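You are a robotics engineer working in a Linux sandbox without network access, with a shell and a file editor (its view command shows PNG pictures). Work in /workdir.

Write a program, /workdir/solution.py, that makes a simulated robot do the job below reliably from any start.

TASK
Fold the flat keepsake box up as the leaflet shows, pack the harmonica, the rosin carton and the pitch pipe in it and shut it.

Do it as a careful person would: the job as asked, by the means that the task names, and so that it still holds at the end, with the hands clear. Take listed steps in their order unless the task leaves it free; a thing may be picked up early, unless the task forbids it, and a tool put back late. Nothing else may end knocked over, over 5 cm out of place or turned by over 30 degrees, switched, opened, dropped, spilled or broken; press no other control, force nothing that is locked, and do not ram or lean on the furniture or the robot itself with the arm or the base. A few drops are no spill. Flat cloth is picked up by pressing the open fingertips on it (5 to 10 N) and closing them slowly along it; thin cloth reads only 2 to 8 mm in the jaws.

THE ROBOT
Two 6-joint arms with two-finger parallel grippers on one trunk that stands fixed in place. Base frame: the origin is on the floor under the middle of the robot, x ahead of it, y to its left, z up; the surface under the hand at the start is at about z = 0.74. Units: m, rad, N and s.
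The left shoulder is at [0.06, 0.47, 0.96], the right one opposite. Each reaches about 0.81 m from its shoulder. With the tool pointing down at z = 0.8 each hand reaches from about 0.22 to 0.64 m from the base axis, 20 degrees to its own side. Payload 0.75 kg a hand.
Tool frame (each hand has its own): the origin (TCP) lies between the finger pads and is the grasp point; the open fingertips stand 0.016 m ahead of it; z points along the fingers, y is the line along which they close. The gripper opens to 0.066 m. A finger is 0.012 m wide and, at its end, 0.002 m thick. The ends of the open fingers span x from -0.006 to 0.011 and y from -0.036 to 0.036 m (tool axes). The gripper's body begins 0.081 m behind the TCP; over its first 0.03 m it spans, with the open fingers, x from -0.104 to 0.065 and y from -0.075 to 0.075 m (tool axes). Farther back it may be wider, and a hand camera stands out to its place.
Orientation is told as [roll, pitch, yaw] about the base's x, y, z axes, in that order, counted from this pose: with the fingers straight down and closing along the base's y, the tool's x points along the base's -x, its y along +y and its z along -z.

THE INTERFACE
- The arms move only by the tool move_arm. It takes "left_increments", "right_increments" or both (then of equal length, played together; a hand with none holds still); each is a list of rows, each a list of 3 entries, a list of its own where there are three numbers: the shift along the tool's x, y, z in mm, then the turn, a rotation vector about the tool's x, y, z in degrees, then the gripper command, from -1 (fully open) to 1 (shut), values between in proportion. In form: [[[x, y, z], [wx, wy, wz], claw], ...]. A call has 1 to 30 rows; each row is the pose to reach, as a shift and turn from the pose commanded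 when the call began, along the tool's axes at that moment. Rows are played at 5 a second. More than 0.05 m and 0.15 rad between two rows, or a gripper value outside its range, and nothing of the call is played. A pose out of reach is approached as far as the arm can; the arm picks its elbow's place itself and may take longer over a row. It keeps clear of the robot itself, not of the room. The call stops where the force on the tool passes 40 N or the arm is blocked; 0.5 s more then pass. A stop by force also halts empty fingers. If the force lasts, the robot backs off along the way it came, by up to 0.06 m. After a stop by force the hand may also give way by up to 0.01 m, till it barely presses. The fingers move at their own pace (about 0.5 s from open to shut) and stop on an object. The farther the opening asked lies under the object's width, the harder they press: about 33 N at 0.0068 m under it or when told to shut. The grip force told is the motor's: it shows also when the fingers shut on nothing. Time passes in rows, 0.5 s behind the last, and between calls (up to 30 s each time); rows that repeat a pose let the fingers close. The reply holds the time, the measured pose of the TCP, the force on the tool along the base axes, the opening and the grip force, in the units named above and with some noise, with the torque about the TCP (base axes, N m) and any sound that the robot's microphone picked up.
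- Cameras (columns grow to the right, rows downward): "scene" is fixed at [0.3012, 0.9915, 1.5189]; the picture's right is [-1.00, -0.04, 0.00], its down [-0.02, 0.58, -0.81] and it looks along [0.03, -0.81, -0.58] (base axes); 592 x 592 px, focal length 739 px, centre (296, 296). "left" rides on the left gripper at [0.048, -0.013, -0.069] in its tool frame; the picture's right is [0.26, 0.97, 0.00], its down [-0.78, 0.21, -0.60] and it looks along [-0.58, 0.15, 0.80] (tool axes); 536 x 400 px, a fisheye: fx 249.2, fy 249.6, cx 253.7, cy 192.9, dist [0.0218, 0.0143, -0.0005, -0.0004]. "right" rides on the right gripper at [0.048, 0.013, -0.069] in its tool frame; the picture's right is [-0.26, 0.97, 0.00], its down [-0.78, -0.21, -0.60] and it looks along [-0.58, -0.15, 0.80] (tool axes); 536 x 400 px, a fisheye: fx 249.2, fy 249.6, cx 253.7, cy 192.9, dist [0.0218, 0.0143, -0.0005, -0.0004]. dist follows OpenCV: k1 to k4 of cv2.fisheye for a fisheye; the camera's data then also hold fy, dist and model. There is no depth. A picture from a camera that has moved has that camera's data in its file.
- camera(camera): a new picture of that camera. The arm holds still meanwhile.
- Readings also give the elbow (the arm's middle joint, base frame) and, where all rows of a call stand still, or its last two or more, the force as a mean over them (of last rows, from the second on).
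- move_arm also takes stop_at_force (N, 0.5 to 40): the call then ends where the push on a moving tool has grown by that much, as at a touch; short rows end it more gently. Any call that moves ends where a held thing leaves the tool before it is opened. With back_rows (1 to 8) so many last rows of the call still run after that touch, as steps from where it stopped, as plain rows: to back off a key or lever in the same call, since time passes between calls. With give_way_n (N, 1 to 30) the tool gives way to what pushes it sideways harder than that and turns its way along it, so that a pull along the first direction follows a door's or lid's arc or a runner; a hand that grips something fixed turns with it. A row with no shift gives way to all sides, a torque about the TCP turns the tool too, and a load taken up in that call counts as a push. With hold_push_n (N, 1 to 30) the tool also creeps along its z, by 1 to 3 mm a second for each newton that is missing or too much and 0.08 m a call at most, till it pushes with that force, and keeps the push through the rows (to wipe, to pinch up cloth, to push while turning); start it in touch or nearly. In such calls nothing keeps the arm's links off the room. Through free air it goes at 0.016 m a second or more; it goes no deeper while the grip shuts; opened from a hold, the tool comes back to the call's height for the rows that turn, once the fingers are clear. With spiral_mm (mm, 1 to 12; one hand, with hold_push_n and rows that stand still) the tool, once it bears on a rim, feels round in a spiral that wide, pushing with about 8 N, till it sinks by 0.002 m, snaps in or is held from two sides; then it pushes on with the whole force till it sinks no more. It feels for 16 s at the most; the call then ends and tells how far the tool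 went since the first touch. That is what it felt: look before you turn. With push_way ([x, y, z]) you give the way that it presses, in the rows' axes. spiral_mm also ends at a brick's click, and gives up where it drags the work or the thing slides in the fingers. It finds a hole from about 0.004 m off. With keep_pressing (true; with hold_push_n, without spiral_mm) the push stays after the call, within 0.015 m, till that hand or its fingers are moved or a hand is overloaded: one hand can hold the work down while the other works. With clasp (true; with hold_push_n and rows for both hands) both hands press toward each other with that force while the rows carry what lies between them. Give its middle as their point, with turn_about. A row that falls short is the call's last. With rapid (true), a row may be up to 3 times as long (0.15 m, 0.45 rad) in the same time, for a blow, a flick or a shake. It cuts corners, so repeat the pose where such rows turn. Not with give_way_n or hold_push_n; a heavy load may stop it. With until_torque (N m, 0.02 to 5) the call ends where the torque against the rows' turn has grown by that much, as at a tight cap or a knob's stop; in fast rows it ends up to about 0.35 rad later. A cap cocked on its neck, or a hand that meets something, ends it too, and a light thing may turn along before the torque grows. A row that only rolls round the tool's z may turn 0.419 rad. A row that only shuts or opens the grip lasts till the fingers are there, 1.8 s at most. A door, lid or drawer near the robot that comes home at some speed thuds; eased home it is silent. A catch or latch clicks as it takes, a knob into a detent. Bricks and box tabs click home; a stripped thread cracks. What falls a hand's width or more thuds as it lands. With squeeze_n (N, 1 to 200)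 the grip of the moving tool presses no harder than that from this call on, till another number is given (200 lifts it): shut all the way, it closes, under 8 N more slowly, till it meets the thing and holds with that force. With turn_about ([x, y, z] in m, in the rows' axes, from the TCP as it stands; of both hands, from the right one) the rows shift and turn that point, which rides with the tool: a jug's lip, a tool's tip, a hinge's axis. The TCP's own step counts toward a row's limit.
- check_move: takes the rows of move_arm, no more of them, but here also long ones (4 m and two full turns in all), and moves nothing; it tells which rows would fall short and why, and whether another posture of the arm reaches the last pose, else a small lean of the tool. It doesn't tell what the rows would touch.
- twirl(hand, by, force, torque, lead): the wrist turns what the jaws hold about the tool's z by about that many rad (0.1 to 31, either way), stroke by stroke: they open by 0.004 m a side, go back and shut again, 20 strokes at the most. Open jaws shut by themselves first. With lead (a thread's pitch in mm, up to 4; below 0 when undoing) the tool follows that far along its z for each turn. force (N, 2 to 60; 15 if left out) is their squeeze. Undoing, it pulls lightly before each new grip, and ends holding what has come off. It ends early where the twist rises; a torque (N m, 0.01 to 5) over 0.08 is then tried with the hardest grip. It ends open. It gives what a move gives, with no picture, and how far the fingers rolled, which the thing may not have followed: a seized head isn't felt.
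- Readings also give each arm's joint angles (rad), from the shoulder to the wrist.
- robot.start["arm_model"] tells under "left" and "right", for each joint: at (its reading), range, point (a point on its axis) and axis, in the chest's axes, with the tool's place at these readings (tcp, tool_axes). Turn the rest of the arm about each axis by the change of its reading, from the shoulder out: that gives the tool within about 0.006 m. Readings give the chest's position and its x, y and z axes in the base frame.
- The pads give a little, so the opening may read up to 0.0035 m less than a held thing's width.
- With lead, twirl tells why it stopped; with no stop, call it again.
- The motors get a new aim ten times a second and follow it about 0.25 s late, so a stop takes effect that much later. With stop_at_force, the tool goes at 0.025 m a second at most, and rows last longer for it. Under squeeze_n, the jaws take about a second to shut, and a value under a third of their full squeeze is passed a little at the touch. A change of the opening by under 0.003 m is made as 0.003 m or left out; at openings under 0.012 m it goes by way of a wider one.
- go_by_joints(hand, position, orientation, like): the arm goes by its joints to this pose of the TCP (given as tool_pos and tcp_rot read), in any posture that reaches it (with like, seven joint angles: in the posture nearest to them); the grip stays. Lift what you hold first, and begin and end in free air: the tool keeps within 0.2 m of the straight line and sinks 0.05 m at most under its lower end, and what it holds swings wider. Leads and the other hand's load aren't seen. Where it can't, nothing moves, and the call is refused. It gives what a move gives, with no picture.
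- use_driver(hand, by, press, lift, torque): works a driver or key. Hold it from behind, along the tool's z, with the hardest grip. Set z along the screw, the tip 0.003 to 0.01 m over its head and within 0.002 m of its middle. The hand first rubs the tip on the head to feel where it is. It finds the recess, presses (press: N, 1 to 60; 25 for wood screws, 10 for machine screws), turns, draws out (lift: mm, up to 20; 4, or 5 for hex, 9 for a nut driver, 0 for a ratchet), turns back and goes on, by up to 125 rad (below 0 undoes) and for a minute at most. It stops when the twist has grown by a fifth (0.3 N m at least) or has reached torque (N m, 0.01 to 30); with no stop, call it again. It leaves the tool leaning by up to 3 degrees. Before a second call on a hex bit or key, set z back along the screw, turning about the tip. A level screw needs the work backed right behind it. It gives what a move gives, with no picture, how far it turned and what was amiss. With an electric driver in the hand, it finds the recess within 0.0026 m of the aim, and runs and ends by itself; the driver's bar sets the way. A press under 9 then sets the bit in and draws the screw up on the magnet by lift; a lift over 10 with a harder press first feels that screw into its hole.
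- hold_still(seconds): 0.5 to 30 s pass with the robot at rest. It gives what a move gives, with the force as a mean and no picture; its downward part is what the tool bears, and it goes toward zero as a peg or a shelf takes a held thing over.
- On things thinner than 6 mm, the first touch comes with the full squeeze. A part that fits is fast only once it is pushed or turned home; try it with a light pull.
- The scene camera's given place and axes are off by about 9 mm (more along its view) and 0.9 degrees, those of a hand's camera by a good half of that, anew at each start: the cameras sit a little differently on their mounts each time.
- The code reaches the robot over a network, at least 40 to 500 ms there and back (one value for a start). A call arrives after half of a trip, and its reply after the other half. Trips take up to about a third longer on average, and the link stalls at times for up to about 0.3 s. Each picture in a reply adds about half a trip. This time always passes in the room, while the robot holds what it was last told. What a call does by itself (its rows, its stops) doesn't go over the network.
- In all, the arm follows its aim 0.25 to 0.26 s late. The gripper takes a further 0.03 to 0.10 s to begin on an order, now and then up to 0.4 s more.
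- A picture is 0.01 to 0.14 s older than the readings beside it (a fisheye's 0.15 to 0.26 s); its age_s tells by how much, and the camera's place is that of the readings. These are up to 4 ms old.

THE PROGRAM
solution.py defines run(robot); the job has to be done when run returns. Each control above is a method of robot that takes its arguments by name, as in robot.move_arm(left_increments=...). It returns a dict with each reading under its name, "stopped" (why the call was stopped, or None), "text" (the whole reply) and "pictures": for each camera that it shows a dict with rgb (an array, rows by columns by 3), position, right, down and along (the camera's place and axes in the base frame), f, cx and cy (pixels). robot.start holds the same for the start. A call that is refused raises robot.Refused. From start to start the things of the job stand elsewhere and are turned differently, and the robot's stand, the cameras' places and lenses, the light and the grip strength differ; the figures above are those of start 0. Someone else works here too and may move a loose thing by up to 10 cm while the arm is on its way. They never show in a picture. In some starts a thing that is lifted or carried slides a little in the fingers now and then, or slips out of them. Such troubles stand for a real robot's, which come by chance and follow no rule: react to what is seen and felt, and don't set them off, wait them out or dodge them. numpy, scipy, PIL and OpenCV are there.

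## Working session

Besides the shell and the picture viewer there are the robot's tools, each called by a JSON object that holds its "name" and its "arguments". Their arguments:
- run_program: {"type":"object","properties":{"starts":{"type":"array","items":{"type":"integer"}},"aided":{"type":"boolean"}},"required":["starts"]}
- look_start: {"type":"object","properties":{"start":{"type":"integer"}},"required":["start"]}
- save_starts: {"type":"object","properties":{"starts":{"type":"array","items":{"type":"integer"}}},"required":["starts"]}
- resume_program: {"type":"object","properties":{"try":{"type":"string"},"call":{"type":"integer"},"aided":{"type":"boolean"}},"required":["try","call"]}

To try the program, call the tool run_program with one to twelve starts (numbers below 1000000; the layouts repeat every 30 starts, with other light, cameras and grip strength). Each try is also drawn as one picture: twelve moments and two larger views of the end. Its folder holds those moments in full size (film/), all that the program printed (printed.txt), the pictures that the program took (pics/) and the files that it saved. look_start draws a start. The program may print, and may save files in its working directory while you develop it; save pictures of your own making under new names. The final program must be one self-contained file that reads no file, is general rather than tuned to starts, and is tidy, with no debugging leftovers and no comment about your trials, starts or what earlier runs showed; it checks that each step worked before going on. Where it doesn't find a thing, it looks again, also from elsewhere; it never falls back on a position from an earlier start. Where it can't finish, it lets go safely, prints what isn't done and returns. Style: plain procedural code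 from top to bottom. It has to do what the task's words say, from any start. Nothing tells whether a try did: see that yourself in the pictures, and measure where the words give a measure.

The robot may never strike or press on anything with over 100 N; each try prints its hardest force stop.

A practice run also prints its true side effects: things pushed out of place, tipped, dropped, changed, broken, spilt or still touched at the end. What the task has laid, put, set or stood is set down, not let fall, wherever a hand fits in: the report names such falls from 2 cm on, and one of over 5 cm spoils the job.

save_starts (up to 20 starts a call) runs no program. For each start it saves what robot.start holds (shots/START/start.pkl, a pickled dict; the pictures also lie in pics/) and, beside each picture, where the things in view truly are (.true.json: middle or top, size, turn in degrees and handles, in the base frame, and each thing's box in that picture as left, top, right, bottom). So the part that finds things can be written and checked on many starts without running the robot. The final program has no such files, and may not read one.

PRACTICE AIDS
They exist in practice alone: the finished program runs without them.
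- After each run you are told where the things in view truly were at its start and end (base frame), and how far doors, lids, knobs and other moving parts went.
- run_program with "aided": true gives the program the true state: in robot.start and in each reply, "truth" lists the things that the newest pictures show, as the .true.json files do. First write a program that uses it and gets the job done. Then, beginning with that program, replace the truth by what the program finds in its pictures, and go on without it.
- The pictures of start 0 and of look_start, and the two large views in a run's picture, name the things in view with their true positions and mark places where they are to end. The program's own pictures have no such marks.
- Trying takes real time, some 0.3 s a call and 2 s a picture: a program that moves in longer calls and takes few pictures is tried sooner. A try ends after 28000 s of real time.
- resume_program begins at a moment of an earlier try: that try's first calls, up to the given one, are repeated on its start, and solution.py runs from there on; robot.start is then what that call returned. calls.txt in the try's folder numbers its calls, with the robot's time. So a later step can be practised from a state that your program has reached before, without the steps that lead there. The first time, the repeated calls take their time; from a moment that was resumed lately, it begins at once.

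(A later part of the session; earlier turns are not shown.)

```bash
cd /workdir; cat src/1core.py src/2see.py
```

```text
"""Fold the keepsake box, pack the harmonica, the rosin carton and the pitch pipe, and shut it.

Box frame: u runs across the box away from the robot, v toward its front wall, z up from the table.
Lengths are in m, forces in N, joint angles in rad and all other angles in degrees.
"""
import re

import cv2
import numpy as np
from scipy.ndimage import map_coordinates
from scipy.spatial.transform import Rotation

TABLE = 0.74
CARD = 0.003
EX, EY, UP = np.eye(3)
ZERO = np.zeros(3)
HANDS = ('left', 'right')
FINGERS_DOWN = np.diag([-1.0, 1.0, -1.0])
OPEN = 0.066
TIP = np.array([0.0037, 0, 0.016])      # between the fingertips, in tool axes
WRIST = 0.2                             # from the wrist to the TCP
REACH = 0.588                           # from the shoulder to the wrist
JOINTS = [0, 1, 3, 4, 5, 6]
FRICTION = np.array([2.0, 12.6, 7.0, 3.0, 3.5, 3.5]) / 1000     # how far a joint trails its aim
SAG = np.array([0, 35, 18, 40, 10, 0]) / 1000                   # per m of lever under gravity
STIFFNESS = np.array([86, 340, 290, 22, 75, 20.0])              # N m / rad

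NOW = {}        # the robot and its newest reply
ARM = {}        # per hand: kinematics, calibration and last command
BOX = {}        # 'pose' (x, y, turn) and 'folds' (angle of each panel)


# ---------------------------------------------------------------- geometry

def sin(degrees):
    return np.sin(np.radians(degrees))


def cos(degrees):
    return np.cos(np.radians(degrees))


def norm(vector):
    return np.linalg.norm(vector)


def unit(vector):
    return vector / np.linalg.norm(vector, axis=-1, keepdims=True)


def matrix(rotvec):
    return cv2.Rodrigues(np.array(rotvec, float))[0]


def rotvec(R):
    return Rotation.from_matrix(R).as_rotvec()


def rot(axis, degrees):
    return matrix(unit(axis) * np.radians(degrees))


def down(closing):
    """The tool pointing straight down, its fingers closing along a level direction."""
    return np.array([np.cross(closing, -UP), closing, -UP]).T


def between(a, b, share):
    return a[0] + (b[0] - a[0]) * share, matrix(rotvec(b[1] @ a[1].T) * share) @ a[1]


def steps(a, b, step, turn):
    """How many rows of at most that step and turn lead from one pose to another."""
    return int(max(norm(b[0] - a[0]) / step, norm(rotvec(b[1] @ a[1].T)) / turn)) + 1


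def adjust(residuals, x, spread, scale, rounds=2):
    """Robust least squares with a prior of that spread round zero; gives x and its uncertainty."""
    for _ in range(rounds):
        r = residuals(x)
        J = np.array([residuals(x + 1e-4 * step) - r for step in np.diag(spread)]).T / 1e-4
        weight = 0.25 / (scale ** 2 + r ** 2)
        covariance = np.linalg.inv(J.T @ (J * weight[:, None]) + np.eye(len(x)))
        x = x - spread * (covariance @ (J.T @ (weight * r) + x / spread))
    return x, spread * np.sqrt(np.diag(covariance))


# ---------------------------------------------------------------- the arms

def forward(hand, q):
    """TCP position, tool axes and Jacobian at these joint angles."""
    arm = ARM[hand]
    R, shift, axes, points = np.eye(3), ZERO, [], []
    for axis, point, angle in zip(arm['axes'], arm['points'], q - arm['at']):
        axes.append(R @ axis)
        points.append(R @ point + shift)
        turn = matrix(axis * angle)
        shift, R = shift + R @ (point - turn @ point), R @ turn
    p = R @ arm['tcp'] + shift
    return p, R @ arm['tool'], np.vstack([np.cross(axes, p - points).T, np.transpose(axes)])


def inverse(hand, p, R, q):
    """Joint angles near q for a pose, and whether the arm can take them."""
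    for _ in range(40):
        here, axes, J = forward(hand, q)
        error = np.r_[p - here, rotvec(R @ axes.T)]
        if abs(error).max() < 1e-5:
            break
        step = np.linalg.solve(J.T @ J + 1e-6 * np.eye(6), J.T @ error)
        q = q + step * min(1, 0.3 / abs(step).max())
    low, high = ARM[hand]['range'].T
    return q, abs(error).max() < 1e-4 and (q > low + 0.03).all() and (q < high - 0.03).all() and q[2] > 0.4


def posture(hand, p, R):
    """Joint angles with the wrist unflipped for a true TCP pose, or None."""
    arm = ARM[hand]
    to_wrist, at_rest = p - WRIST * R[:, 2] - arm['shoulder'], arm['tcp'] - arm['shoulder']
    if norm(to_wrist) > REACH + 0.008:
        return None
    swing = arm['at'][0] + np.arctan2(at_rest[1], at_rest[0]) - np.arctan2(to_wrist[1], to_wrist[0])
    for roll in (0, 2, -2):
        q = inverse(hand, p - arm['base'], R, np.array([swing, 0.5, 1.3, 0, 1.3, roll]))[0]
        q[5] = (q[5] + np.pi) % (2 * np.pi) - np.pi
        q, good = inverse(hand, p - arm['base'], R, q)
        if good and q[4] > 0.1 and abs(q[3]) < 2:
            return q
    return None


def clear_of_trunk(p, R):
    corners = [(x, y, z) for x, side, z in ((0.028, 0.075, -0.1), (-0.028, 0.075, -0.1), (-0.104, 0.024, -0.12),
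                                            (0.065, 0.03, -0.08), (0, 0.03, -0.25)) for y in (side, -side)]
    return (p[0] + corners @ R[0]).min() > 0.18


def reachable(hand, poses):
    """Whether the fingertips can go through these poses one after the other."""
    arm = ARM[hand]
    poses = [(pose[0] - pose[1] @ TIP, pose[1]) for pose in poses]
    q = posture(hand, *poses[0])
    for p, R in poses:
        if q is None or not clear_of_trunk(p, R) or norm(p - WRIST * R[:, 2] - arm['shoulder']) > REACH + 0.008:
            return False
        q, good = inverse(hand, p - arm['base'], R, q)
        if not good or abs(q[5] - arm['offsets'][5]) > 2.95:
            return False
    return True


def read_pose(hand):
    reply = NOW['reply']
    turn = Rotation.from_euler('xyz', reply[hand + '_tcp_rot']).as_matrix()
    return np.array(reply[hand + '_tool_pos'], float), turn @ FINGERS_DOWN


def true_pose(hand):
    arm = ARM[hand]
    p, R, _ = forward(hand, arm['q'] + arm['offsets'])
    return p + arm['base'], R


def finger(side, opening):
    """The tip of one finger, in tool axes."""
    return TIP + EY * side * opening / 2


def where(hand, tip=TIP):
    p, R = true_pose(hand)
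    return p + R @ tip


def width(hand):
    return NOW['reply'][hand + '_grip_width']


def force(hand):
    return np.array(NOW['reply'][hand + '_ft_force'])


def set_up(robot):
    NOW.update(robot=robot, reply=robot.start, clicked=False)
    chest = np.array(robot.start['chest position'])
    for hand in HANDS:
        model = robot.start['arm_model'][hand]
        picture = robot.start['pictures'][hand]
        p, R = read_pose(hand)
        points = np.array(model['point'])[JOINTS] + chest
        arm = ARM[hand] = dict(
            at=np.array(model['at'])[JOINTS], range=np.array(model['range'])[JOINTS], points=points,
            axes=unit(np.array(model['axis'])[JOINTS]), shoulder=points[1], tcp=model['tcp'] + chest,
            tool=Rotation.from_matrix(np.transpose(model['tool_axes'])).as_matrix(),
            offsets=np.zeros(6), base=ZERO, bias=np.zeros(6), lag=np.zeros(6), strain=np.zeros(6),
            command=(p + 0.007 * UP, FINGERS_DOWN), opening=OPEN, carrying=False,
            mount=(R.T @ (picture['position'] - p),
                   R.T @ np.c_[picture['right'], picture['down'], picture['along']]))
        arm['q'] = arm['wanted'] = inverse(hand, p, R, arm['at'])[0]
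        arm['aim'] = true_pose(hand)


# ---------------------------------------------------------------- moving

def row(point, R, opening, push=ZERO, tip=TIP):
    """One step of a move: that tip at that point, pushing with that force."""
    return point - R @ tip, R, opening, push, tip


def commands(hand, rows):
    """The poses to command so that the soft joints bring the tool where the rows want it."""
    arm = ARM[hand]
    q, lag, result = arm['wanted'], arm['lag'], []
    for p, R, opening, push, tip in rows:
        goal, good = inverse(hand, p - arm['base'], R, q + arm['offsets'])
        if not good:
            raise RuntimeError(f'the {hand} hand cannot reach {np.round(p, 3)}')
        goal = goal - arm['offsets']
        lag, q = np.clip(lag + (goal - q) / 0.0007, -1, 1), goal
        J = forward(hand, q)[2]
        strain = (J[:3].T @ push + J[3:].T @ np.cross(R @ tip, push)) / STIFFNESS
        lag, arm['strain'] = np.clip(lag + (strain - arm['strain']) / 0.002, -1, 1), strain
        if push[2] < 0:     # in touch, the lead given against friction would add to the push
            extra = np.linalg.solve(J.T, STIFFNESS * lag * FRICTION)[2] * min(1, -push[2] / 10)
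            strain = strain - (J[2] + np.cross(R @ tip, UP) @ J[3:]) * extra / STIFFNESS
        pose = forward(hand, q + strain + lag * FRICTION + SAG * J[2] + arm['bias'])[:2]
        result.append(pose + (dict(opening=opening, wanted=q, lag=lag, aim=(p, R)),))
    return result


def subdivide(plans):
    """Split the commands of both hands alike where a step is too long for one row."""
    last = {hand: ARM[hand]['command'] for hand in plans}
    result = {hand: [] for hand in plans}
    for i in range(max(map(len, plans.values()))):
        goal = {hand: plan[min(i, len(plan) - 1)] for hand, plan in plans.items()}
        count = max(steps(last[hand], goal[hand], 0.045, 0.14) for hand in plans)
        for hand in plans:
            result[hand] += [between(last[hand], goal[hand], (k + 1) / count) + goal[hand][2:] for k in range(count)]
        last = goal
    return result


def play(moves, free=False, **options):
    """Play the rows of one or both hands; False if a force stopped them.

    After a move through free air, what is left of the error corrects later commands.
    """
    plans = {hand: commands(hand, rows) for hand, rows in moves.items()}
    while all(plans.values()):
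        plans = subdivide(plans)
        increments = {}
        for hand, plan in plans.items():
            p0, R0 = ARM[hand]['command']
            increments[hand + '_increments'] = [
                [(R0.T @ (p - p0) * 1000).tolist(), np.degrees(rotvec(R0.T @ R)).tolist(),
                 float(np.clip(1 - 2 * state['opening'] / OPEN, -1, 1))] for p, R, state in plan[:30]]
        reply = NOW['reply'] = NOW['robot'].move_arm(**increments, **options)
        for hand in HANDS:
            ARM[hand]['q'] = inverse(hand, *read_pose(hand), np.array(reply[hand + '_joint angles'])[JOINTS])[0]
        NOW['clicked'] |= 'click' in reply['text']
        short = re.search(r'out of reach.*?row (\d+)', reply['text'])
        done = int(short.group(1)) if short else 30
        for hand, plan in plans.items():
            arm = ARM[hand]
            p, R, state = plan[:done][-1]
            arm.update(state, command=(p, R))
            if reply['stopped']:
                arm.update(command=read_pose(hand), wanted=arm['q'], aim=true_pose(hand))
            elif f'{hand} hand out of reach' in reply['text']:
                arm.update(wanted=arm['q'], aim=true_pose(hand))
                arm['command'] = commands(hand, [arm['aim'] + (0, ZERO, TIP)])[0][:2]
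        if reply['stopped']:
            if 'held thing' not in reply['stopped'] or any(ARM[hand]['carrying'] for hand in plans):
                return False
            done = max(1, int(re.search(r'row (\d+)', reply['stopped']).group(1)) - 1)
        plans = {hand: plan[done:] for hand, plan in plans.items()}
    if free:
        for hand in moves:
            arm = ARM[hand]
            arm['bias'] = arm['bias'] + 0.8 * np.where(abs(arm['lag']) > 0.99, arm['wanted'] - arm['q'], 0)
            arm['wanted'] = arm['q']
    return True


def path(hand, poses, step=0.025, tip=TIP, push=ZERO):
    """Rows along straight lines through poses (point, axes, opening); None keeps what was."""
    arm = ARM[hand]
    here, opening, rows = (arm['aim'][0] + arm['aim'][1] @ tip, arm['aim'][1]), arm['opening'], []
    for point, R, asked in poses:
        goal = np.array(point, float), here[1] if R is None else R
        opening = opening if asked is None else asked
        count = steps(here, goal, step, 0.1)
        rows += [row(*between(here, goal, (k + 1) / count), opening, push, tip) for k in range(count)]
        here = goal
    return rows


def go(hand, point, R=None, opening=None, step=0.025, tip=TIP, free=False):
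    return play({hand: path(hand, [(point, R, opening)], step, tip)}, free)


def stay(hand, opening=None, count=2, push=ZERO, free=False, **options):
    arm = ARM[hand]
    opening = arm['opening'] if opening is None else opening
    return play({hand: [arm['aim'] + (opening, push, TIP)] * count}, free, **options)


def arrive(hand, point, R=None, opening=None, step=0.025, tip=TIP):
    """Go to a pose in free air and take out what is left of the error."""
    return go(hand, point, R, opening, step, tip, True) and stay(hand, free=True)


def relax(hand):
    """Stop pushing: aim where the hand is."""
    ARM[hand].update(aim=true_pose(hand), wanted=ARM[hand]['q'], lag=np.zeros(6), strain=np.zeros(6))
    return stay(hand, count=3)


def press(hand, newtons):
    arm = ARM[hand]
    return play({hand: [arm['aim'] + (arm['opening'], -UP * newtons * k / 4, TIP) for k in (1, 2, 3, 4)]})


def bear(hand, rows, target=27, **options):
    """Play rows while pressing down, and steer that press toward the target; True once it is near."""
    arm = ARM[hand]
    rows = [(p, R, opening, push - UP * arm['press'], tip) for p, R, opening, push, tip in rows]
    if play({hand: rows}, **options):
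        change = np.clip(0.7 * min(target - force(hand)[2], 34 - norm(force(hand))), -7, 7)
    else:
        change, arm['overloaded'] = -5, True
    arm['press'] = np.clip(arm['press'] + change, 5, 50)
    return abs(target - force(hand)[2]) < 4


def within_reach(hand, step):
    """The same row, drawn level toward the shoulder as far as the arm's length asks."""
    p, R = step[:2]
    to_wrist = p - WRIST * R[:, 2] - ARM[hand]['shoulder']
    level = to_wrist * [1, 1, 0]
    excess = norm(level) - np.sqrt(max(REACH ** 2 - to_wrist[2] ** 2, 0.01))
    return (p - unit(level) * max(excess, 0),) + step[1:]


def lift(hand, height, opening=None):
    """Leave a touch gently and rise by that much."""
    start = where(hand)
    rows = path(hand, [(start + 0.008 * UP, None, opening)], 0.003)
    rows += [within_reach(hand, row(start + z * UP, *rows[-1][1:3]))
             for z in np.linspace(0.008, height, int(height / 0.025) + 2)[1:]]
    return play({hand: rows})


def travel(hand, point, R, opening=None, tip=TIP, clear=0.09):
    """Rise to a clear height over the table, swing over by the joints and come down to a pose."""
    arm = ARM[hand]
    opening = arm['opening'] if opening is None else opening
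    here, point = where(hand, tip), np.array(point, float)
    floor = TABLE + clear
    rows = path(hand, [(np.r_[here[:2], max(here[2], floor)], None, None)], tip=tip)
    rows = [within_reach(hand, step) for step in rows]
    top = np.r_[point[:2], max(point[2], floor)]
    first = inverse(hand, rows[-1][0] - arm['base'], rows[-1][1], arm['wanted'] + arm['offsets'])[0]
    last = posture(hand, *within_reach(hand, row(top, R, opening, tip=tip))[:2])
< truncated lines 365-402 >
...     'inner wall': ('wall top', (0, 0.1544), (0, 1), mirrored(
            [(0.0895, 0.1544), (0.0864, 0.2036), (0.0676, 0.2036), (0.0676, 0.2076), (0.034, 0.2076), (0.034, 0.2036)])),
        'back wall': ('floor', (0, -0.0965), (0, -1), mirrored([(0.093, -0.0965), (0.093, -0.1475)])),
        'lid': ('back wall', (0, -0.1475), (0, -1), mirrored([(0.087, -0.1475), (0.087, -0.33)])),
        'flap': ('lid', (0, -0.33), (0, -1), mirrored([(0.08, -0.33), (0.0695, -0.372)]))}
    wall = np.array([(0.0915, -0.0932), (0.143, -0.0932), (0.143, 0.0932), (0.0915, 0.0932)])
    ear = np.array([(0.0945, 0.0932), (0.141, 0.0932), (0.141, 0.135), (0.132, 0.1525), (0.0945, 0.1525)])
    wing = np.array([(0.087, -0.154), (0.108, -0.165), (0.12, -0.18), (0.1295, -0.2), (0.1295, -0.307),
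                     (0.087, -0.3225)])
    for su, side in SIDES.items():
        panels[side + ' side'] = ('floor', (su * 0.0915, 0), (su, 0), wall * [su, 1])
        panels[side + ' wing'] = ('lid', (su * 0.087, 0), (su, 0), wing * [su, 1])
        for sv, end in ENDS.items():
            panels[f'{side} {end} ear'] = (side + ' side', (0, sv * 0.0932), (0, sv), ear * [su, sv])
    return panels


def list_rim():
    """Points round all panels: panel number, flat place, direction of the edge, distance from a corner."""
    rim = []
    for number, (_, _, _, outline) in enumerate(PANELS.values()):
        corners = np.c_[outline, np.full(len(outline), CARD / 2)]
        for a, b in zip(corners, np.roll(corners, -1, 0)):
            length = norm(b - a)
            for share in np.linspace(0, 1, int(length / 0.005) + 2)[:-1]:
                rim.append((number, a + (b - a) * share, unit(b - a), length * min(share, 1 - share)))
    return [np.array(column) for column in zip(*rim)]


PANELS = list_panels()
RIM_PANEL, RIM_PLACE, RIM_ALONG, RIM_FROM_CORNER = list_rim()


def placed(pose, folds, flat, panel):
    """Where points of the flat layout, each on its numbered panel, are on the folded box."""
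    frames = {None: (rot(UP, pose[2]), np.r_[pose[:2], TABLE])}
    for name, (parent, hinge, out, _) in PANELS.items():
        R, shift = frames[parent]
        hinge, turn = np.array([*hinge, CARD / 2]), matrix(np.radians(folds[name]) * np.array([out[1], -out[0], 0]))
        frames[name] = R @ turn, shift + R @ (hinge - turn @ hinge)
    turns, shifts = (np.array([frames[name][k] for name in PANELS])[panel] for k in (0, 1))
    return np.einsum('nij,nj->ni', turns, flat) + shifts


def box_axes():
    return rot(UP, BOX['pose'][2]).T[:2]


def at(u, v, z):
    return np.r_[BOX['pose'][:2], TABLE] + rot(UP, BOX['pose'][2]) @ [u, v, z]


# ---------------------------------------------------------------- pictures

SHADE = 0.205       # nearer than this x the trunk shades or hides the table


def project(view, points):
    x, y, z = np.moveaxis((points - view['eye']) @ view['axes'], -1, 0)
    r = np.hypot(x, y) + 1e-12
    angle = np.arctan2(r, z)
    k, square = view['dist'], angle ** 2
    angle = angle * (1 + square * (k[0] + square * (k[1] + square * (k[2] + square * k[3]))))
    return np.stack([view['cx'] + view['f'] * angle * x / r, view['cy'] + view['fy'] * angle * y / r], -1)


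def sample(image, pixels):
    return map_coordinates(image, [pixels[..., 1], pixels[..., 0]], order=1)


def nudged(view, change):
    return dict(view, eye=view['eye'] + change[:3], axes=matrix(change[3:6]) @ view['axes'])


def make_view(hand, picture):
    """A hand's picture with its camera's place and a map of how yellow, as card is, each pixel looks."""
    p, R = true_pose(hand)
    eye, axes = ARM[hand]['mount']
    rgb = picture['rgb'].astype(np.float32)
    soft = cv2.GaussianBlur(rgb, (0, 0), 1.2) + 8
    return dict(picture, hand=hand, q=ARM[hand]['q'], opening=width(hand), eye=p + R @ eye, axes=R @ axes,
                rgb=cv2.GaussianBlur(rgb, (0, 0), 0.7), yellow=np.log(soft[..., 1] / soft[..., 2]))


def take_view(hand):
    stay(hand)
    return make_view(hand, NOW['robot'].camera(camera=hand)['pictures'][hand])


def mask_fingers(view, margin):
    """Note which pixels of that hand's camera are free of its open fingers."""
    eye, axes = ARM[view['hand']]['mount']
    blade = [(0, 0, 16), (10, 0, 16), (10, 2, 16), (0, 2, 16), (-25, 6, -54), (20, 5, -34), (20, 24, -34),
             (-25, 33, -54), (20, 33, -54), (20, 6, -54)]
    root = [(x, y, z) for x, z in ((20, -28), (28, -33), (31, -42), (28, -52), (22, -80), (-25, -80), (-27, -50))
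            for y in (5, 33)]
    rows, columns = np.indices(view['yellow'].shape)
    hidden = (np.hypot(columns - view['cx'], rows - view['cy']) > 272).astype(np.uint8)
    hidden[[0, -1]] = hidden[:, [0, -1]] = 1
    share = np.linspace(0, 1, 7)[:, None, None, None]
    for side in (-1, 1):
        for corners in (blade, root):
            corners = (np.array(corners) / 1000 + EY * OPEN / 2) * [1, side, 1]
            points = (corners[:, None] * share + corners[None] * (1 - share)).reshape(-1, 3)
            pixels = project(dict(view, eye=eye, axes=axes), points)
            cv2.fillConvexPoly(hidden, cv2.convexHull(pixels.astype(np.int32)), 1)
    ARM[view['hand']]['free'] = 1 - cv2.dilate(hidden, np.ones((2 * margin + 1,) * 2, np.uint8)).astype(np.float32)


def card_votes(view):
    """+1 where a pixel shows card, -1 where it does not, 0 where it cannot tell."""
    arm = ARM[view['hand']]
    table, card = arm['yellows']
    return np.float32(np.clip(((view['yellow'] - table) / (card - table) - 0.45) * 5, -1, 1) * arm['free'])


def table_map(view, image, low, high, cell, height=CARD):
    """An image laid onto the table, rows along x and columns along y."""
    x, y = np.meshgrid(np.arange(low[0], high[0], cell), np.arange(low[1], high[1], cell), indexing='ij')
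    pixels = project(view, np.dstack([x, y, np.full(x.shape, TABLE + height)])).astype(np.float32)
    return cv2.remap(image, pixels, None, cv2.INTER_LINEAR)


def paint(shape, faces):
    image = np.zeros(shape, np.uint8)
    for face in faces:
        for number in range(len(PANELS)):
            cv2.fillPoly(image, [np.round(face[RIM_PANEL == number] * 8).astype(np.int32)], 1, shift=3)
    return image


def silhouette(view, pose, folds):
    faces = [project(view, placed(pose, folds, RIM_PLACE + z * UP, RIM_PANEL)) for z in (-CARD / 2, CARD / 2)]
    image = paint(view['yellow'].shape, faces + [(faces[0] + faces[1]) / 2])
    return cv2.morphologyEx(image, cv2.MORPH_CLOSE, np.ones((3, 3), np.uint8)).astype(np.float32), faces


def search_pose(views, pose, folds, radius, turns):
    """The pose within that radius and those turns whose shadows on the table cover the most card."""
    cell = 0.003
    size = int(2 * radius / cell)
    shifts = np.dstack(np.indices((size, size))) * cell - radius
    scores = -600 * np.linalg.norm(shifts, axis=2) - abs(turns)[:, None, None]
    for view in views:
        rays = placed(pose, folds, RIM_PLACE, RIM_PANEL) - view['eye']
        drop = np.maximum(-rays[:, 2:], 0.04)
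        shadow = (view['eye'] + rays * (view['eye'][2] - TABLE - CARD) / drop)[:, :2] - pose[:2]
        shadows = [np.clip(shadow @ rot(UP, turn)[:2, :2].T, -0.5, 0.5) for turn in turns]
        low, high = np.min(shadows, (0, 1)), np.max(shadows, (0, 1))
        votes = table_map(view, card_votes(view), pose[:2] + low - radius, pose[:2] + high + radius, cell)
        votes[:max(0, int((SHADE - pose[0] - low[0] + radius) / cell))] = 0
        for score, outline in zip(scores, shadows):
            template = paint(((high - low) / cell).astype(int), [((outline - low) / cell)[:, ::-1]])
            score += cv2.matchTemplate(votes, template.astype(np.float32), cv2.TM_CCORR)[:size, :size]
    turn, i, j = np.unravel_index(scores.argmax(), scores.shape)
    return pose + np.r_[shifts[i, j], turns[turn]]


def search_fold(views, pose, folds, name, expected, doubt):
    """The angle of one panel at which the box covers the most card."""
    angles = np.arange(max(expected - 3 * doubt, -45 if name.endswith('ear') else 0), min(expected + 3 * doubt, 120), 3)
    scores = -8 * ((angles - expected) / doubt) ** 2
    for view in views:
        votes = card_votes(view)
        scores += [(votes * silhouette(view, pose, dict(folds, **{name: angle}))[0]).sum() for angle in angles]
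    return angles[scores.argmax()]


def find_edges(view, pose, folds, window):
    """The box's outline points, with the nearest step from card to no card and whether there is one."""
    image, (below, above) = silhouette(view, pose, folds)
    along = project(view, placed(pose, folds, RIM_PLACE + 0.001 * RIM_ALONG, RIM_PANEL)) - (below + above) / 2
    out = unit(along[:, ::-1] * [1, -1] + 1e-9)
    out *= np.where(sample(image, above + 5 * out) > sample(image, above - 5 * out), -1, 1)[:, None]
    top_first = ((above - below) * out).sum(1) > 0
    edge = np.where(top_first[:, None], above, below)
    free = ARM[view['hand']]['free']
    keep = (RIM_FROM_CORNER > 0.003) & (sample(image, edge - 1.5 * out) > 0.5)
    keep &= placed(pose, folds, RIM_PLACE, RIM_PANEL)[:, 0] > SHADE
    for distance in (1.7, 5):
        keep &= sample(image, edge + distance * out) < 0.3
    for distance in (-3, 3):
        keep &= sample(free, edge + distance * out) > 0.99
    edge, out = edge[keep], out[keep]
    offsets = np.arange(-window - 4, window + 4.1, 0.5)
    lines = edge[:, None] + offsets[:, None] * out[:, None]
    votes = np.cumsum(sample(card_votes(view), lines), 1)
    step = (2 * votes[:, 8:-8] - votes[:, :-16] - votes[:, 16:]) / 16
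    index = (step - 0.3 * abs(offsets[8:-8]) / window).argmax(1)
    found = step[np.arange(len(step)), index] > 0.52
    rough = edge + offsets[8 + index, None] * out
    offsets = np.arange(-4, 4.1, 0.25)
    lines = rough[:, None] + offsets[:, None] * out[:, None]
    colours = np.dstack([sample(view['rgb'][..., k], lines) for k in range(3)])
    contrast = colours[:, :6].mean(1) - colours[:, -6:].mean(1)
    profile = (colours * contrast[:, None]).sum(2)
    slope = profile[:, :-4] - profile[:, 4:]
    slope = np.maximum(slope - 0.5 * slope.max(1, keepdims=True), 0) + 1e-9
    seen = rough + (slope @ offsets[2:-2] / slope.sum(1))[:, None] * out
    flat = RIM_PLACE[keep] + top_first[keep, None] * UP * CARD / 2
    return dict(flat=flat, panel=RIM_PANEL[keep], seen=seen, out=out, found=found)


def misses(view, pose, folds, edges):
    """By how many pixels each outline point lies off the step found for it."""
    pixels = project(view, placed(pose, folds, edges['flat'], edges['panel']))
    return ((pixels - edges['seen']) * edges['out']).sum(1) * edges['found']


def fit_box(views, pose, folds, doubts, slack=(0.001, 0.004), windows=(10, 6, 3, 3)):
    """Fit the pose and the folds that are in doubt (name: degrees) to the outline in these views."""
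    spread = np.r_[0.02, 0.02, 10, list(doubts.values()), np.tile(np.repeat(slack, 3), len(views))]

    def states(x):
        changed = dict(folds, **{name: folds[name] + change for name, change in zip(doubts, x[3:])})
        return [(nudged(view, own), pose + x[:3], changed) for view, own in zip(views, x[3 + len(doubts):].reshape(-1, 6))]

    def residuals(x):
        return np.concatenate([misses(*state, own) for state, own in zip(states(x), edges)])

    x = np.zeros(len(spread))
    for window in windows:
        edges = [find_edges(*state, window) for state in states(x)]
        x, error = adjust(residuals, x, spread, max(window / 4, 1))
    for state, own in zip(states(x), edges):
        own['found'] &= abs(misses(*state, own)) < 2
    found = np.concatenate([own['found'] for own in edges])
    cover = sum((card_votes(state[0]) * silhouette(*state)[0]).sum() for state in states(x))
    return dict(zip(('view', 'pose', 'folds'), states(x)[0]), edges=edges[0], share=found.sum() / (len(found) + 10),
                cover=cover, error=error[:3], doubts=dict(zip(doubts, error[3:])), all=list(zip(states(x), edges)))


def read_box(views, guess, doubts, turn):
    """Find the box near where it was, turned by up to that much, and measure the folds in doubt round a guess."""
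    pose, folds = BOX['pose'], dict(guess)
    held = [name for name in PANELS if folds[name] == 90 or (name.endswith('ear') and folds[name] > 66)]
    bent = [name for name in PANELS if abs(folds[name]) > 2 and name not in held]
    doubts = dict(dict.fromkeys(bent, 2), **doubts)
    for radius, turns in ((0.13, np.arange(-turn, turn + 1, 3)), (0.02, np.arange(-3, 3.1, 1.5))):
        pose = search_pose(views, pose, folds, radius, turns)
        for name, doubt in doubts.items():
            if doubt >= 8:
                folds[name] = search_fold(views, pose, folds, name, guess[name], doubt)
    return fit_box(views, pose, folds, {name: min(doubt, 10) for name, doubt in doubts.items()})


# ---------------------------------------------------------------- calibration on the flat blank

FLAT = dict.fromkeys(PANELS, 0.0)


def find_blank(view, guess, radius, turns):
    """Fit the flat blank to a view whose camera is only roughly known."""
    pose = search_pose([view], guess, FLAT, radius, turns)
    return fit_box([view], pose, FLAT, {}, (0.01, 0.06), (24, 16, 10, 6, 3, 3))


def guess_yellows(view, low, high):
    """A first idea of how yellow table and card are, from a part of the table that shows both."""
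    seen = table_map(view, ARM[view['hand']]['free'], low, high, 0.004) > 0.99
    ARM[view['hand']]['yellows'] = np.percentile(table_map(view, view['yellow'], low, high, 0.004)[seen], [12, 85])


def learn_yellows(fit):
    view = fit['view']
    image = silhouette(view, fit['pose'], FLAT)[0]
    free = ARM[view['hand']]['free'] > 0
    around = cv2.dilate(image, np.ones((31, 31))) > cv2.dilate(image, np.ones((7, 7)))
    ARM[view['hand']]['yellows'] = [np.median(view['yellow'][free & part]) for part in (around, image > 0)]


def point_camera(hand, eye, target, across, signs=(1, -1), clear=0.12):
    """Bring the camera as near to that place as the arm allows, the picture's long side along across."""
    arm = ARM[hand]
    home = np.array([0.35, 0.25 if hand == 'left' else -0.3, eye[2]])
    for share in np.linspace(0, 1, 15):
        place, options = eye + (home - eye) * share, []
        for sign in signs:
            R = down(sign * across)
            gaze, wanted = R @ unit(np.array([-0.2, 0, 1])), unit(target - place)
            R = matrix(np.cross(gaze, wanted) / np.sinc(np.arccos(min(gaze @ wanted, 1)) / np.pi)) @ R
            point = place + R @ (TIP - arm['mount'][0])
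            q = posture(hand, point - R @ TIP, R)
            if reachable(hand, [(point, R)]) and q[2] > 0.55:
                options.append((abs(q - arm['q']).max(), point, R))
        if options:
            return travel(hand, *min(options, key=lambda option: option[0])[1:], OPEN, clear=clear)
    raise RuntimeError(f'the {hand} camera cannot be pointed at {np.round(target, 2)}')
```

```bash
cd /workdir; sed -n 355,400p src/1core.py; sed -n 1,22p src/2see.py; cat src/3cal.py src/4look.py src/5move.py
```

```text
    """Rise to a clear height over the table, swing over by the joints and come down to a pose."""
    arm = ARM[hand]
    opening = arm['opening'] if opening is None else opening
    here, point = where(hand, tip), np.array(point, float)
    floor = TABLE + clear
    rows = path(hand, [(np.r_[here[:2], max(here[2], floor)], None, None)], tip=tip)
    rows = [within_reach(hand, step) for step in rows]
    top = np.r_[point[:2], max(point[2], floor)]
    first = inverse(hand, rows[-1][0] - arm['base'], rows[-1][1], arm['wanted'] + arm['offsets'])[0]
    last = posture(hand, *within_reach(hand, row(top, R, opening, tip=tip))[:2])
    if last is None:
        raise RuntimeError(f'the {hand} hand cannot get over {np.round(point, 3)}')
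    count = int(abs((last - first) * [1.5, 1.5, 1.5, 1, 1, 1]).max() / 0.12) + 1
    for k in range(count):
        p, axes, _ = forward(hand, first + (last - first) * (k + 1) / count)
        p = p + arm['base']
        p[2] = max(p[2], floor - (axes @ tip)[2])
        while k < count - 1 and not clear_of_trunk(p, axes):
            p[0] += 0.004
        rows.append(within_reach(hand, (p, axes, opening, ZERO, tip)))
    count = int((top[2] - point[2]) / 0.025) + 1
    rows += [within_reach(hand, row(top + (point - top) * (k + 1) / count, R, opening, tip=tip)) for k in range(count)]
    if not play({hand: rows}, True) and not arm['carrying']:
        raise RuntimeError(f'the {hand} hand met something on its way')


def park(hand, clear=0.2):
    side = 1 if hand == 'left' else -1
    travel(hand, [0.3, 0.3 * side if side > 0 else -0.42, TABLE + max(clear, 0.24)], FINGERS_DOWN, OPEN, clear=clear)


# ---------------------------------------------------------------- the box as hinged panels

SIDES = {1: 'far', -1: 'near'}
ENDS = {1: 'front', -1: 'back'}


def mirrored(half):
    return half + [(-u, v) for u, v in half[::-1]]


def list_panels():
    """Each panel's parent, a point on its hinge, the way out from the hinge, and its flat outline."""
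    panels = {
        'floor': (None, (0, 0), (0, 1), mirrored([(0.0915, -0.0965), (0.0915, 0.0967)])),
        'front wall': ('floor', (0, 0.0967), (0, 1), mirrored([(0.093, 0.0967), (0.093, 0.1477)])),
        'wall top': ('front wall', (0, 0.1477), (0, 1), mirrored([(0.0895, 0.1477), (0.0895, 0.1544)])),
        'inner wall': ('wall top', (0, 0.1544), (0, 1), mirrored(
            [(0.0895, 0.1544), (0.0864, 0.2036), (0.0676, 0.2036), (0.0676, 0.2076), (0.034, 0.2076), (0.034, 0.2036)])),
        'back wall': ('floor', (0, -0.0965), (0, -1), mirrored([(0.093, -0.0965), (0.093, -0.1475)])),
        'lid': ('back wall', (0, -0.1475), (0, -1), mirrored([(0.087, -0.1475), (0.087, -0.33)])),


def finger_edges(opening):
    """Points on the fingers' outline in tool axes, each with a point farther along it and one inside."""
    tip, heel = np.array([[9.84, 0, 16], [0.07, 0, 16]]) / 1000
    edges = [(heel, np.array([-18, 4.97, -34]) / 1000, np.linspace(0.06, 0.8, 12)),
             (tip + 0.00189 * EY, np.array([15.9, 14.88, -14]) / 1000, np.linspace(0.1, 0.9, 12))]
    if opening > 0.06:
        edges.append((tip, heel, np.linspace(0.2, 0.8, 5)))
    points = np.array([[a + (b - a) * share, a + (b - a) * (share + 0.01), [0.002, 0.004, 0]]
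                       for a, b, shares in edges for share in shares]) + [-0.0013, opening / 2, 0]
    return np.vstack([points, points * [1, -1, 1]]).transpose(1, 0, 2)


def fit_mount(hand, views):
    """Find how the camera really sits on the gripper, from the dark fingers seen against the card."""
    eye, axes = ARM[hand]['mount']
    cameras = [dict(view, eye=eye, axes=axes, light=view['rgb'][..., :2].sum(2)) for view in views]
    outlines = [finger_edges(view['opening']) for view in views]

    def measure(camera, outline, window):
        edge, ahead, inside = project(camera, outline)
        out = unit((ahead - edge)[:, ::-1] * [1, -1])
        out *= np.sign(((edge - inside) * out).sum(1))[:, None]
        offsets = np.arange(-window - 1, window + 1.01, 0.25)
        light = sample(camera['light'], edge[:, None] + offsets[:, None] * out[:, None])
        rise = light[:, 8:] - light[:, :-8]
        weight = np.maximum(rise - 0.5 * rise.max(1, keepdims=True), 0) + 1e-9
        return edge + (weight @ offsets[4:-4] / weight.sum(1))[:, None] * out, out, rise.max(1) > 40

    def residuals(x):
        return np.concatenate([((project(nudged(camera, x), outline[0]) - seen) * out).sum(1)[found]
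                               for camera, outline, (seen, out, found) in zip(cameras, outlines, marks)])

    best = (-1, None)
    for shift in np.vstack([ZERO, np.eye(3), -np.eye(3), [-1, 0, 1.5]]):
        x = np.r_[0.007 * shift, ZERO]
        for window in (20, 10, 4, 3):
            marks = [measure(nudged(camera, x), outline, window) for camera, outline in zip(cameras, outlines)]
            x = adjust(residuals, x, np.repeat([0.02, 0.012], 3), max(window / 5, 0.5), 4)[0]
        best = max(best, ((abs(residuals(x)) < 0.6).sum(), x), key=lambda entry: entry[0])
    camera = nudged(cameras[0], best[1])
    ARM[hand]['mount'] = camera['eye'], camera['axes']
    return best[0] / sum(outline.shape[1] for outline in outlines)


def fit_arms(fits):
    """Find both arms' joint offsets and places, and the blank's pose; False if the views disagree."""
    pose = np.median([fit['pose'] for fit in fits], 0)

    def camera(fit, x):
        hand = fit['view']['hand']
        x = x[3:18] if hand == 'left' else x[18:]
        p, R, _ = forward(hand, fit['view']['q'] + x[:6])
        eye, axes = ARM[hand]['mount']
        turn = matrix(x[12:])
        return dict(fit['view'], eye=p + x[6:9] + R @ (x[9:12] + turn @ eye), axes=R @ turn @ axes)

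    def residuals(x):
        return np.concatenate([misses(camera(fit, x), pose + x[:3], FLAT, fit['edges'])[fit['edges']['found']]
                               for fit in fits])

    spread = np.r_[0.03, 0.03, 5, np.tile(np.repeat([0.03, 0.03, 0.004, 0.0015, 0.01], 3), 2)]
    x = np.zeros(33)
    for scale in (30, 8, 2, 1):
        x = adjust(residuals, x, spread, scale)[0]
    misfits = [np.median(abs(misses(camera(fit, x), pose + x[:3], FLAT, fit['edges'])[fit['edges']['found']])) for fit in fits]
    note('fit arms', np.round(misfits, 1), x[3:] * 1000)
    if sorted(misfits)[-3] > 1.8 or abs(x[[9, 10, 11, 24, 25, 26]]).max() > 0.016:
        return False
    BOX.update(pose=pose + x[:3], folds=dict(FLAT))
    for hand, own in zip(HANDS, (x[3:18], x[18:])):
        arm = ARM[hand]
        eye, axes = arm['mount']
        arm.update(offsets=own[:6], base=own[6:9], mount=(own[9:12] + matrix(own[12:]) @ eye, matrix(own[12:]) @ axes))
        p, R, _ = forward(hand, arm['wanted'] + arm['offsets'])
        arm['aim'] = p + arm['base'], R
    return True


def first_sight():
    """Find the flat blank roughly, from where the right hand stands or else from elsewhere."""
    view = make_view('right', NOW['reply']['pictures']['right'])
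    mask_fingers(view, 14)
    guess_yellows(view, (0.2, -0.55), (0.55, 0.2))
    for x, y in ((0.36, -0.2), (0.4, -0.05), (0.36, -0.35), (0.45, -0.2), (0.3, -0.1)):
        for _ in range(2):
            fit = find_blank(view, np.array([0.37, -0.13, 0]), 0.26, np.arange(-60, 61, 4))
            learn_yellows(fit)
        if fit['share'] > 0.7:
            return fit['pose']
        park('left')
        point_camera('right', np.array([x - 0.05, y, TABLE + 0.38]), np.array([x, y, TABLE]), EY)
        view = take_view('right')
        guess_yellows(view, (0.2, -0.55), (0.55, 0.2))
    raise RuntimeError('the flat box was not found')


TOURS = dict(       # the point (u, v) looked at, the eye's offset from it and height, and its turn
    right=[(0, -0.05, -0.05, 0, 0.33, 0), (0.1, 0.1, -0.12, 0.06, 0.22, -40), (0, 0.15, 0, 0.14, 0.2, -90),
           (-0.08, 0.1, 0.1, 0.04, 0.2, -100), (-0.03, -0.25, 0.08, -0.05, 0.2, -70), (0, -0.28, -0.04, -0.12, 0.2, 0),
           (0.05, -0.12, -0.1, 0.03, 0.19, 80), (0, 0.12, 0.02, 0.1, 0.22, 95), (0, 0.1, 0, 0.02, 0.2, 45),
           (0, -0.05, 0, 0.04, 0.3, 0)],
    left=[(0, 0.08, -0.03, 0.08, 0.32, 0), (0.1, 0.13, -0.12, 0.08, 0.2, -40), (0, 0.15, 0, 0.13, 0.19, -90),
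          (-0.08, 0.13, 0.08, 0.08, 0.2, -100), (0, 0.16, -0.04, 0.02, 0.2, -60), (0, 0.15, -0.06, 0.15, 0.2, 0),
          (0.03, 0.15, -0.03, 0.12, 0.19, 80), (-0.04, 0.15, 0.03, 0.04, 0.22, 95), (0, 0.1, 0, 0.1, 0.27, 40)])


def survey_blank(hand, tour):
    """Views of the blank from many postures of one arm."""
    toward = 1 if hand == 'left' else -1
    fits = []
    for u, v, du, dv, height, turn in tour:
        point_camera(hand, at(u + du, v + toward * dv, height), at(u, v, 0), rot(UP, toward * turn) @ EY, (1,), 0.09)
        view = take_view(hand)
        if not fits:
            guess_yellows(view, BOX['pose'][:2] - 0.25, BOX['pose'][:2] + 0.25)
            learn_yellows(find_blank(view, BOX['pose'], 0.13, np.arange(-30, 31, 3)))
        fit = find_blank(view, BOX['pose'], 0.13, np.arange(-30, 31, 3))
        if fit['share'] > 0.65:
            fits.append(fit)
            BOX['pose'] = fit['pose']
    return fits


def find_mount(hand):
    """Hold the fingers over the blank at several openings, and fit the camera's mount to them."""
    sign, middle = (1, 0.12) if hand == 'left' else (-1, -0.1)
    for v in (middle, middle - 0.05, middle + 0.05):
        point_camera(hand, at(0, v, 0.15), at(0, v - sign * 0.02, 0), sign * box_axes()[0], (1,))
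        views = []
        for opening in (OPEN, 0.05, 0.033):
            stay(hand, opening, 3)
            views.append(take_view(hand))
        if fit_mount(hand, views) > 0.7:
            break
    mask_fingers(views[0], 4)


def calibrate():
    """Measure cameras and joints against the flat blank, since the motors' readings are degrees off."""
    BOX.update(pose=first_sight(), folds=dict(FLAT))
    for turn in range(3):       # the views disagree if the blank is moved between them
        fits = []
        for hand, other in (HANDS[::-1], HANDS):
            park(other)
            if turn == 0:
                find_mount(hand)
            own = survey_blank(hand, TOURS[hand])
            if len(own) < 6:
                own += survey_blank(hand, [(u, v, du, dv + 0.03, height + 0.08, spin + 15)
                                           for u, v, du, dv, height, spin in TOURS[hand]])
            if len(own) < 4:
                raise RuntimeError(f'the {hand} camera does not see the flat box well enough')
            fits += own
        if fit_arms(fits):
            return
    raise RuntimeError('the cameras could not be calibrated')


# ---------------------------------------------------------------- looking at the box

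def box_top():
    return placed(BOX['pose'], BOX['folds'], RIM_PLACE, RIM_PANEL)[:, 2].max() - TABLE


def over(hand, point, R, opening=None, tip=TIP):
    """Travel to a pose, high enough to pass over the box as it stands."""
    travel(hand, point, R, opening, tip, max(box_top() + 0.03, 0.06))


def look(hand, eyes, target, doubts=None, height=0.33, guesses=({},)):
    """Measure the box's pose and the folds in doubt from eyes (u, v); look from elsewhere if that fails.

    Of several guesses at the folds, the one that then covers the most card counts.
    """
    for du, dv, dz, turn in ((0, 0, 0, 12), (0.03, -0.03, 0.04, 24), (-0.03, 0.04, 0.06, 45), (0.02, 0.02, -0.04, 45)):
        views = []
        for u, v in eyes:
            point_camera(hand, at(u + du, v + dv, height + dz), at(*target, 0), box_axes()[1], clear=box_top() + 0.035)
            views.append(take_view(hand))
        fits = [read_box(views, dict(BOX['folds'], **guess), doubts or {}, turn) for guess in guesses]
        fit = max(fits, key=lambda each: each['cover'])
        if len(fits) > 1: note('   guesses', [(round(each['cover']), round(each['share'], 2), [round(each['folds'][k]) for k in guesses[0]]) for each in fits])
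        moved = norm(fit['pose'][:2] - BOX['pose'][:2])
        noted(fit, doubts)
        if fit['share'] > 0.5 and fit['error'][:2].max() < 0.003:
            BOX.update(pose=fit['pose'], folds=fit['folds'])
            if moved < 0.05:
                return
        elif fit['share'] > 0.35:
            BOX['pose'] = fit['pose']
    raise RuntimeError('the box was lost from sight')


def look_over(hand, doubts=None):
    look(hand, [(0, -0.03)], (0, -0.04), doubts)


def look_at_fold(hand, name, doubt, others=None):
    """Look at a panel from inside and outside its hinge, which between them show any angle."""
    _, hinge, out, outline = PANELS[name]
    out, middle = np.array(out), np.mean(outline, 0)
    middle = middle + out * (out @ (hinge - middle))
    eyes = sorted([middle - 0.17 * out, middle + 0.08 * out], key=lambda eye: norm(at(*eye, 0) - where(hand)))
    look(hand, eyes, 0.6 * middle - [0, 0.02], dict(others or {}, **{name: doubt}))
    return BOX['folds'][name]


# ---------------------------------------------------------------- looking for the things to pack

THINGS = {      # length, width, grip in N, place (u, v) in the box
    'harmonica': (0.1, 0.027, 20, (0.036, 0)),
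    'rosin carton': (0.052, 0.034, 8, (-0.025, -0.045)),
    'pitch pipe': (0.054, 0.054, 15, (-0.022, 0.025))}
THICK = 0.018
SEEN = {}       # per thing: its middle and the direction of its length


def thing_votes(view, name):
    """+1 where a pixel has that thing's colour, -1 where it has not, 0 where the fingers are."""
    free = ARM[view['hand']]['free']
    red, green, blue = np.moveaxis(np.log(view['rgb'] + 8), 2, 0)
    bare = table_map(view, card_votes(view), (0.25, -0.1), (0.55, 0.35), 0.005) < -0.9
    redder, yellower, lighter = [tint - np.median(table_map(view, tint, (0.25, -0.1), (0.55, 0.35), 0.005)[bare])
                                 for tint in (red - green, green - blue, green)]
    margin = {'harmonica': np.min([lighter - 0.25, 3 * (0.09 - yellower), -2 * (redder + 0.06)], 0),
              'rosin carton': yellower - redder - 0.38,
              'pitch pipe': redder - 0.28}[name]
    lettering = np.ones((9, 9) if name == 'pitch pipe' else (3, 3))
    return cv2.morphologyEx(np.float32(np.clip(margin * 8, -1, 1)), cv2.MORPH_CLOSE, lettering) * free


def match_thing(views, name, low, high, cell):
    """How well, where and how turned a thing's shape best matches its colour in that part of the table."""
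    length, breadth = THINGS[name][:2]
    height = THICK * (0.7 if name == 'rosin carton' else 1)
    votes = sum(table_map(view, thing_votes(view, name), low, high, cell, height) for view in views)
    votes /= np.maximum(sum(table_map(view, ARM[view['hand']]['free'], low, high, cell, height) for view in views), 1)
    half = int((length / 2 + 0.02) / cell)
    grid = np.dstack(np.mgrid[-half:half + 1, -half:half + 1]) * cell
    best = (-np.inf, None, None)
    for turn in range(0, 180, 3) if length > breadth else [0]:
        axes = rot(UP, turn)
        outside = (abs(grid @ axes[:2, :2]) - [length / 2, breadth / 2]).max(2)
        if length == breadth:
            outside = np.linalg.norm(grid, axis=2) - length / 2
        core = np.clip(0.2 - outside / 0.004, 0, 1)
        ring = np.clip((0.013 - outside) / 0.004, 0, 1) - core
        scores = cv2.filter2D(votes, -1, np.float32(core / core.sum() - ring / ring.sum()) / 2)
        if scores.max() > best[0]:
            place = low + np.array(np.unravel_index(scores.argmax(), scores.shape)) * cell
            best = scores.max(), np.r_[place, TABLE], axes[:, 0]
    return best


def survey_things(names, height=0.37):
    """Look over the table on the left and note where each thing most likely lies."""
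    views = []
    for eye, target, across in (((0.3, 0.2), (0.33, 0.19), EY), ((0.42, 0.22), (0.55, 0.19), EY),
                                ((0.4, 0.36), (0.45, 0.25), EX), ((0.4, 0.2), (0.45, 0.08), EX),
                                ((0.3, 0.1), (0.34, 0), EY)):
        point_camera('left', np.r_[eye, TABLE + height], np.r_[target, TABLE], across, (1,), box_top() + 0.035)
        views.append(take_view('left'))
    for name in names:
        score, *SEEN[name] = match_thing(views, name, np.array([0.18, -0.2]), np.array([0.76, 0.5]), 0.003)
        note('survey', name, score, SEEN[name][0])


def find_thing(name):
    """Look at a thing from right above where it was, and over the whole table if it is not there."""
    for height in (0, 0.37, 0.3, 0.42):
        if height:
            survey_things([name], height)
        for _ in range(2):
            middle = SEEN[name][0]
            point_camera('left', middle + 0.27 * UP, middle, EY, clear=box_top() + 0.035)
            score, *place = match_thing([take_view('left')], name, middle[:2] - 0.15, middle[:2] + 0.15, 0.0015)
            note('hover', name, score, place[0], TR.get(name, {}).get('centre'))
            if score < 0.55:
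                break
            SEEN[name] = place
            if norm(place[0] - middle) < 0.04:
                return
    raise RuntimeError(f'the {name} was not found')


# ---------------------------------------------------------------- moving and holding the box

SPOTS = {       # where the box has to lie for the arms to reach what a step needs
    'far side': (0.35, -0.17, 0), 'near side': (0.405, -0.24, 0), 'ears': (0.375, -0.26, 0),
    'inner wall': (0.375, -0.26, 0), 'front wall': (0.325, -0.158, 0), 'flap': (0.385, -0.1, 0),
    'near wing': (0.385, -0.1, 0), 'far wing': (0.385, -0.1, -20), 'lid': (0.31, -0.08, 0), 'shut': (0.363, -0.037, 17)}


def first_reachable(hand, ways, what):
    """The first of several ways, each a list of poses, that the hand can follow."""
    for way in ways:
        if reachable(hand, [pose[:2] for pose in way]):
            return way
    raise RuntimeError(f'the {hand} hand cannot reach {what}')


def carried_along(spot, place, closing):
    """Poses of a hand that stays at one place on the box while the box goes to a spot."""
    change = spot - BOX['pose']
    count = int(max(norm(change[:2]) / 0.012, abs(change[2]) / 3, 2)) + 1
    poses = [BOX['pose'] + change * share for share in np.linspace(0, 1, count + 1)]
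    return [(np.r_[pose[:2], TABLE] + rot(UP, pose[2]) @ place, down(rot(UP, pose[2]) @ closing)) for pose in poses]


def pin(hand, point, R, newtons):
    """Hold the box down with the shut fingertips."""
    arm = ARM[hand]
    over(hand, point + 0.04 * UP, R, 0)
    arrive(hand, point + 0.012 * UP)
    go(hand, point + 0.001 * UP, step=0.004)
    press(hand, 12)
    arm['press'], rows = 16, [arm['aim'] + (0, ZERO, TIP)] * 2
    for _ in range(5):
        if bear(hand, rows, newtons):
            break


def withdraw(*hands):
    for hand in hands:
        lift(hand, 0.02)
        park(hand, box_top() + 0.035)


def drag_ways(hand, spot, rows):
    """Ways for one hand's fingertips to stay on the flat box while it goes to a spot, the most upright first."""
    across = unit(np.cross(UP, ARM[hand]['shoulder'] - at(0, rows[0], 0)))
    return [[(point, rot(across, lean) @ down(sign * across)) for point, _ in carried_along(spot, [u, v, CARD], EY)]
            for lean in (0, 20, 35) for v in rows for u in (0, 0.06, -0.06) for sign in (-1, 1)]


def drag(spot):
    """Slide the flat box under the fingertips; it takes both hands to turn it."""
    ways = {}
    if abs(spot[2] - BOX['pose'][2]) > 2:
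        ways = {'left': way for way in drag_ways('left', spot, (0.18,))[::-1] if reachable('left', way)}
    if not ways:
        spot = np.r_[spot[:2], BOX['pose'][2]]
    rows = (-0.2, -0.12) if ways else (-0.06, -0.12, -0.2)
    ways['right'] = first_reachable('right', drag_ways('right', spot, rows), 'the flat box')
    withdraw('right')
    for hand, way in ways.items():
        pin(hand, *way[0], 16)
    note('drag', list(ways), [(force(h), ARM[h]['press']) for h in ways])
    play({hand: [row(point, R, 0, 5.5 * unit(way[-1][0] - way[0][0] + 1e-6) - ARM[hand]['press'] * UP) for point, R in way]
          for hand, way in ways.items()})
    note('   dragged', [(force(h), (where(h) - ways[h][-1][0]) * 1000) for h in ways])
    withdraw(*ways)
    BOX['pose'] = spot


def shift(spot):
    """Slide the box by its raised far side."""
    hand = 'right'
    u = 0.093 + 0.03 * cos(BOX['folds']['far side'])
    way = first_reachable(hand, [carried_along(spot, [side * u, v, 0.032], -EX) for side in SIDES
                                 for v in (-0.01, -0.03, -0.05) if BOX['folds'][SIDES[side] + ' side'] > 70], 'the box')
    point, R = way[0]
    over(hand, point + 0.045 * UP, R, 0.045)
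    arrive(hand, point, step=0.012)
    stay(hand, 0, 5, squeeze_n=12)
    arrive(hand, *way[-1], step=0.012)
    stay(hand, 0.03, 3)
    lift(hand, 0.05)
    BOX['pose'] = spot


def bring_box(step, slack=0.012):
    """Move the box to the spot for a step, unless it lies within that slack of it."""
    spot = np.array(SPOTS[step])
    for _ in range(6):
        off = BOX['pose'] - spot
        if norm(off[:2]) < slack and abs(off[2]) < slack * 300:
            return
        if BOX['folds']['far side'] > 70:
            shift(spot)
        else:
            drag(spot)
        look_over('right')
        slack += 0.001
    raise RuntimeError('the box could not be moved into place')
```

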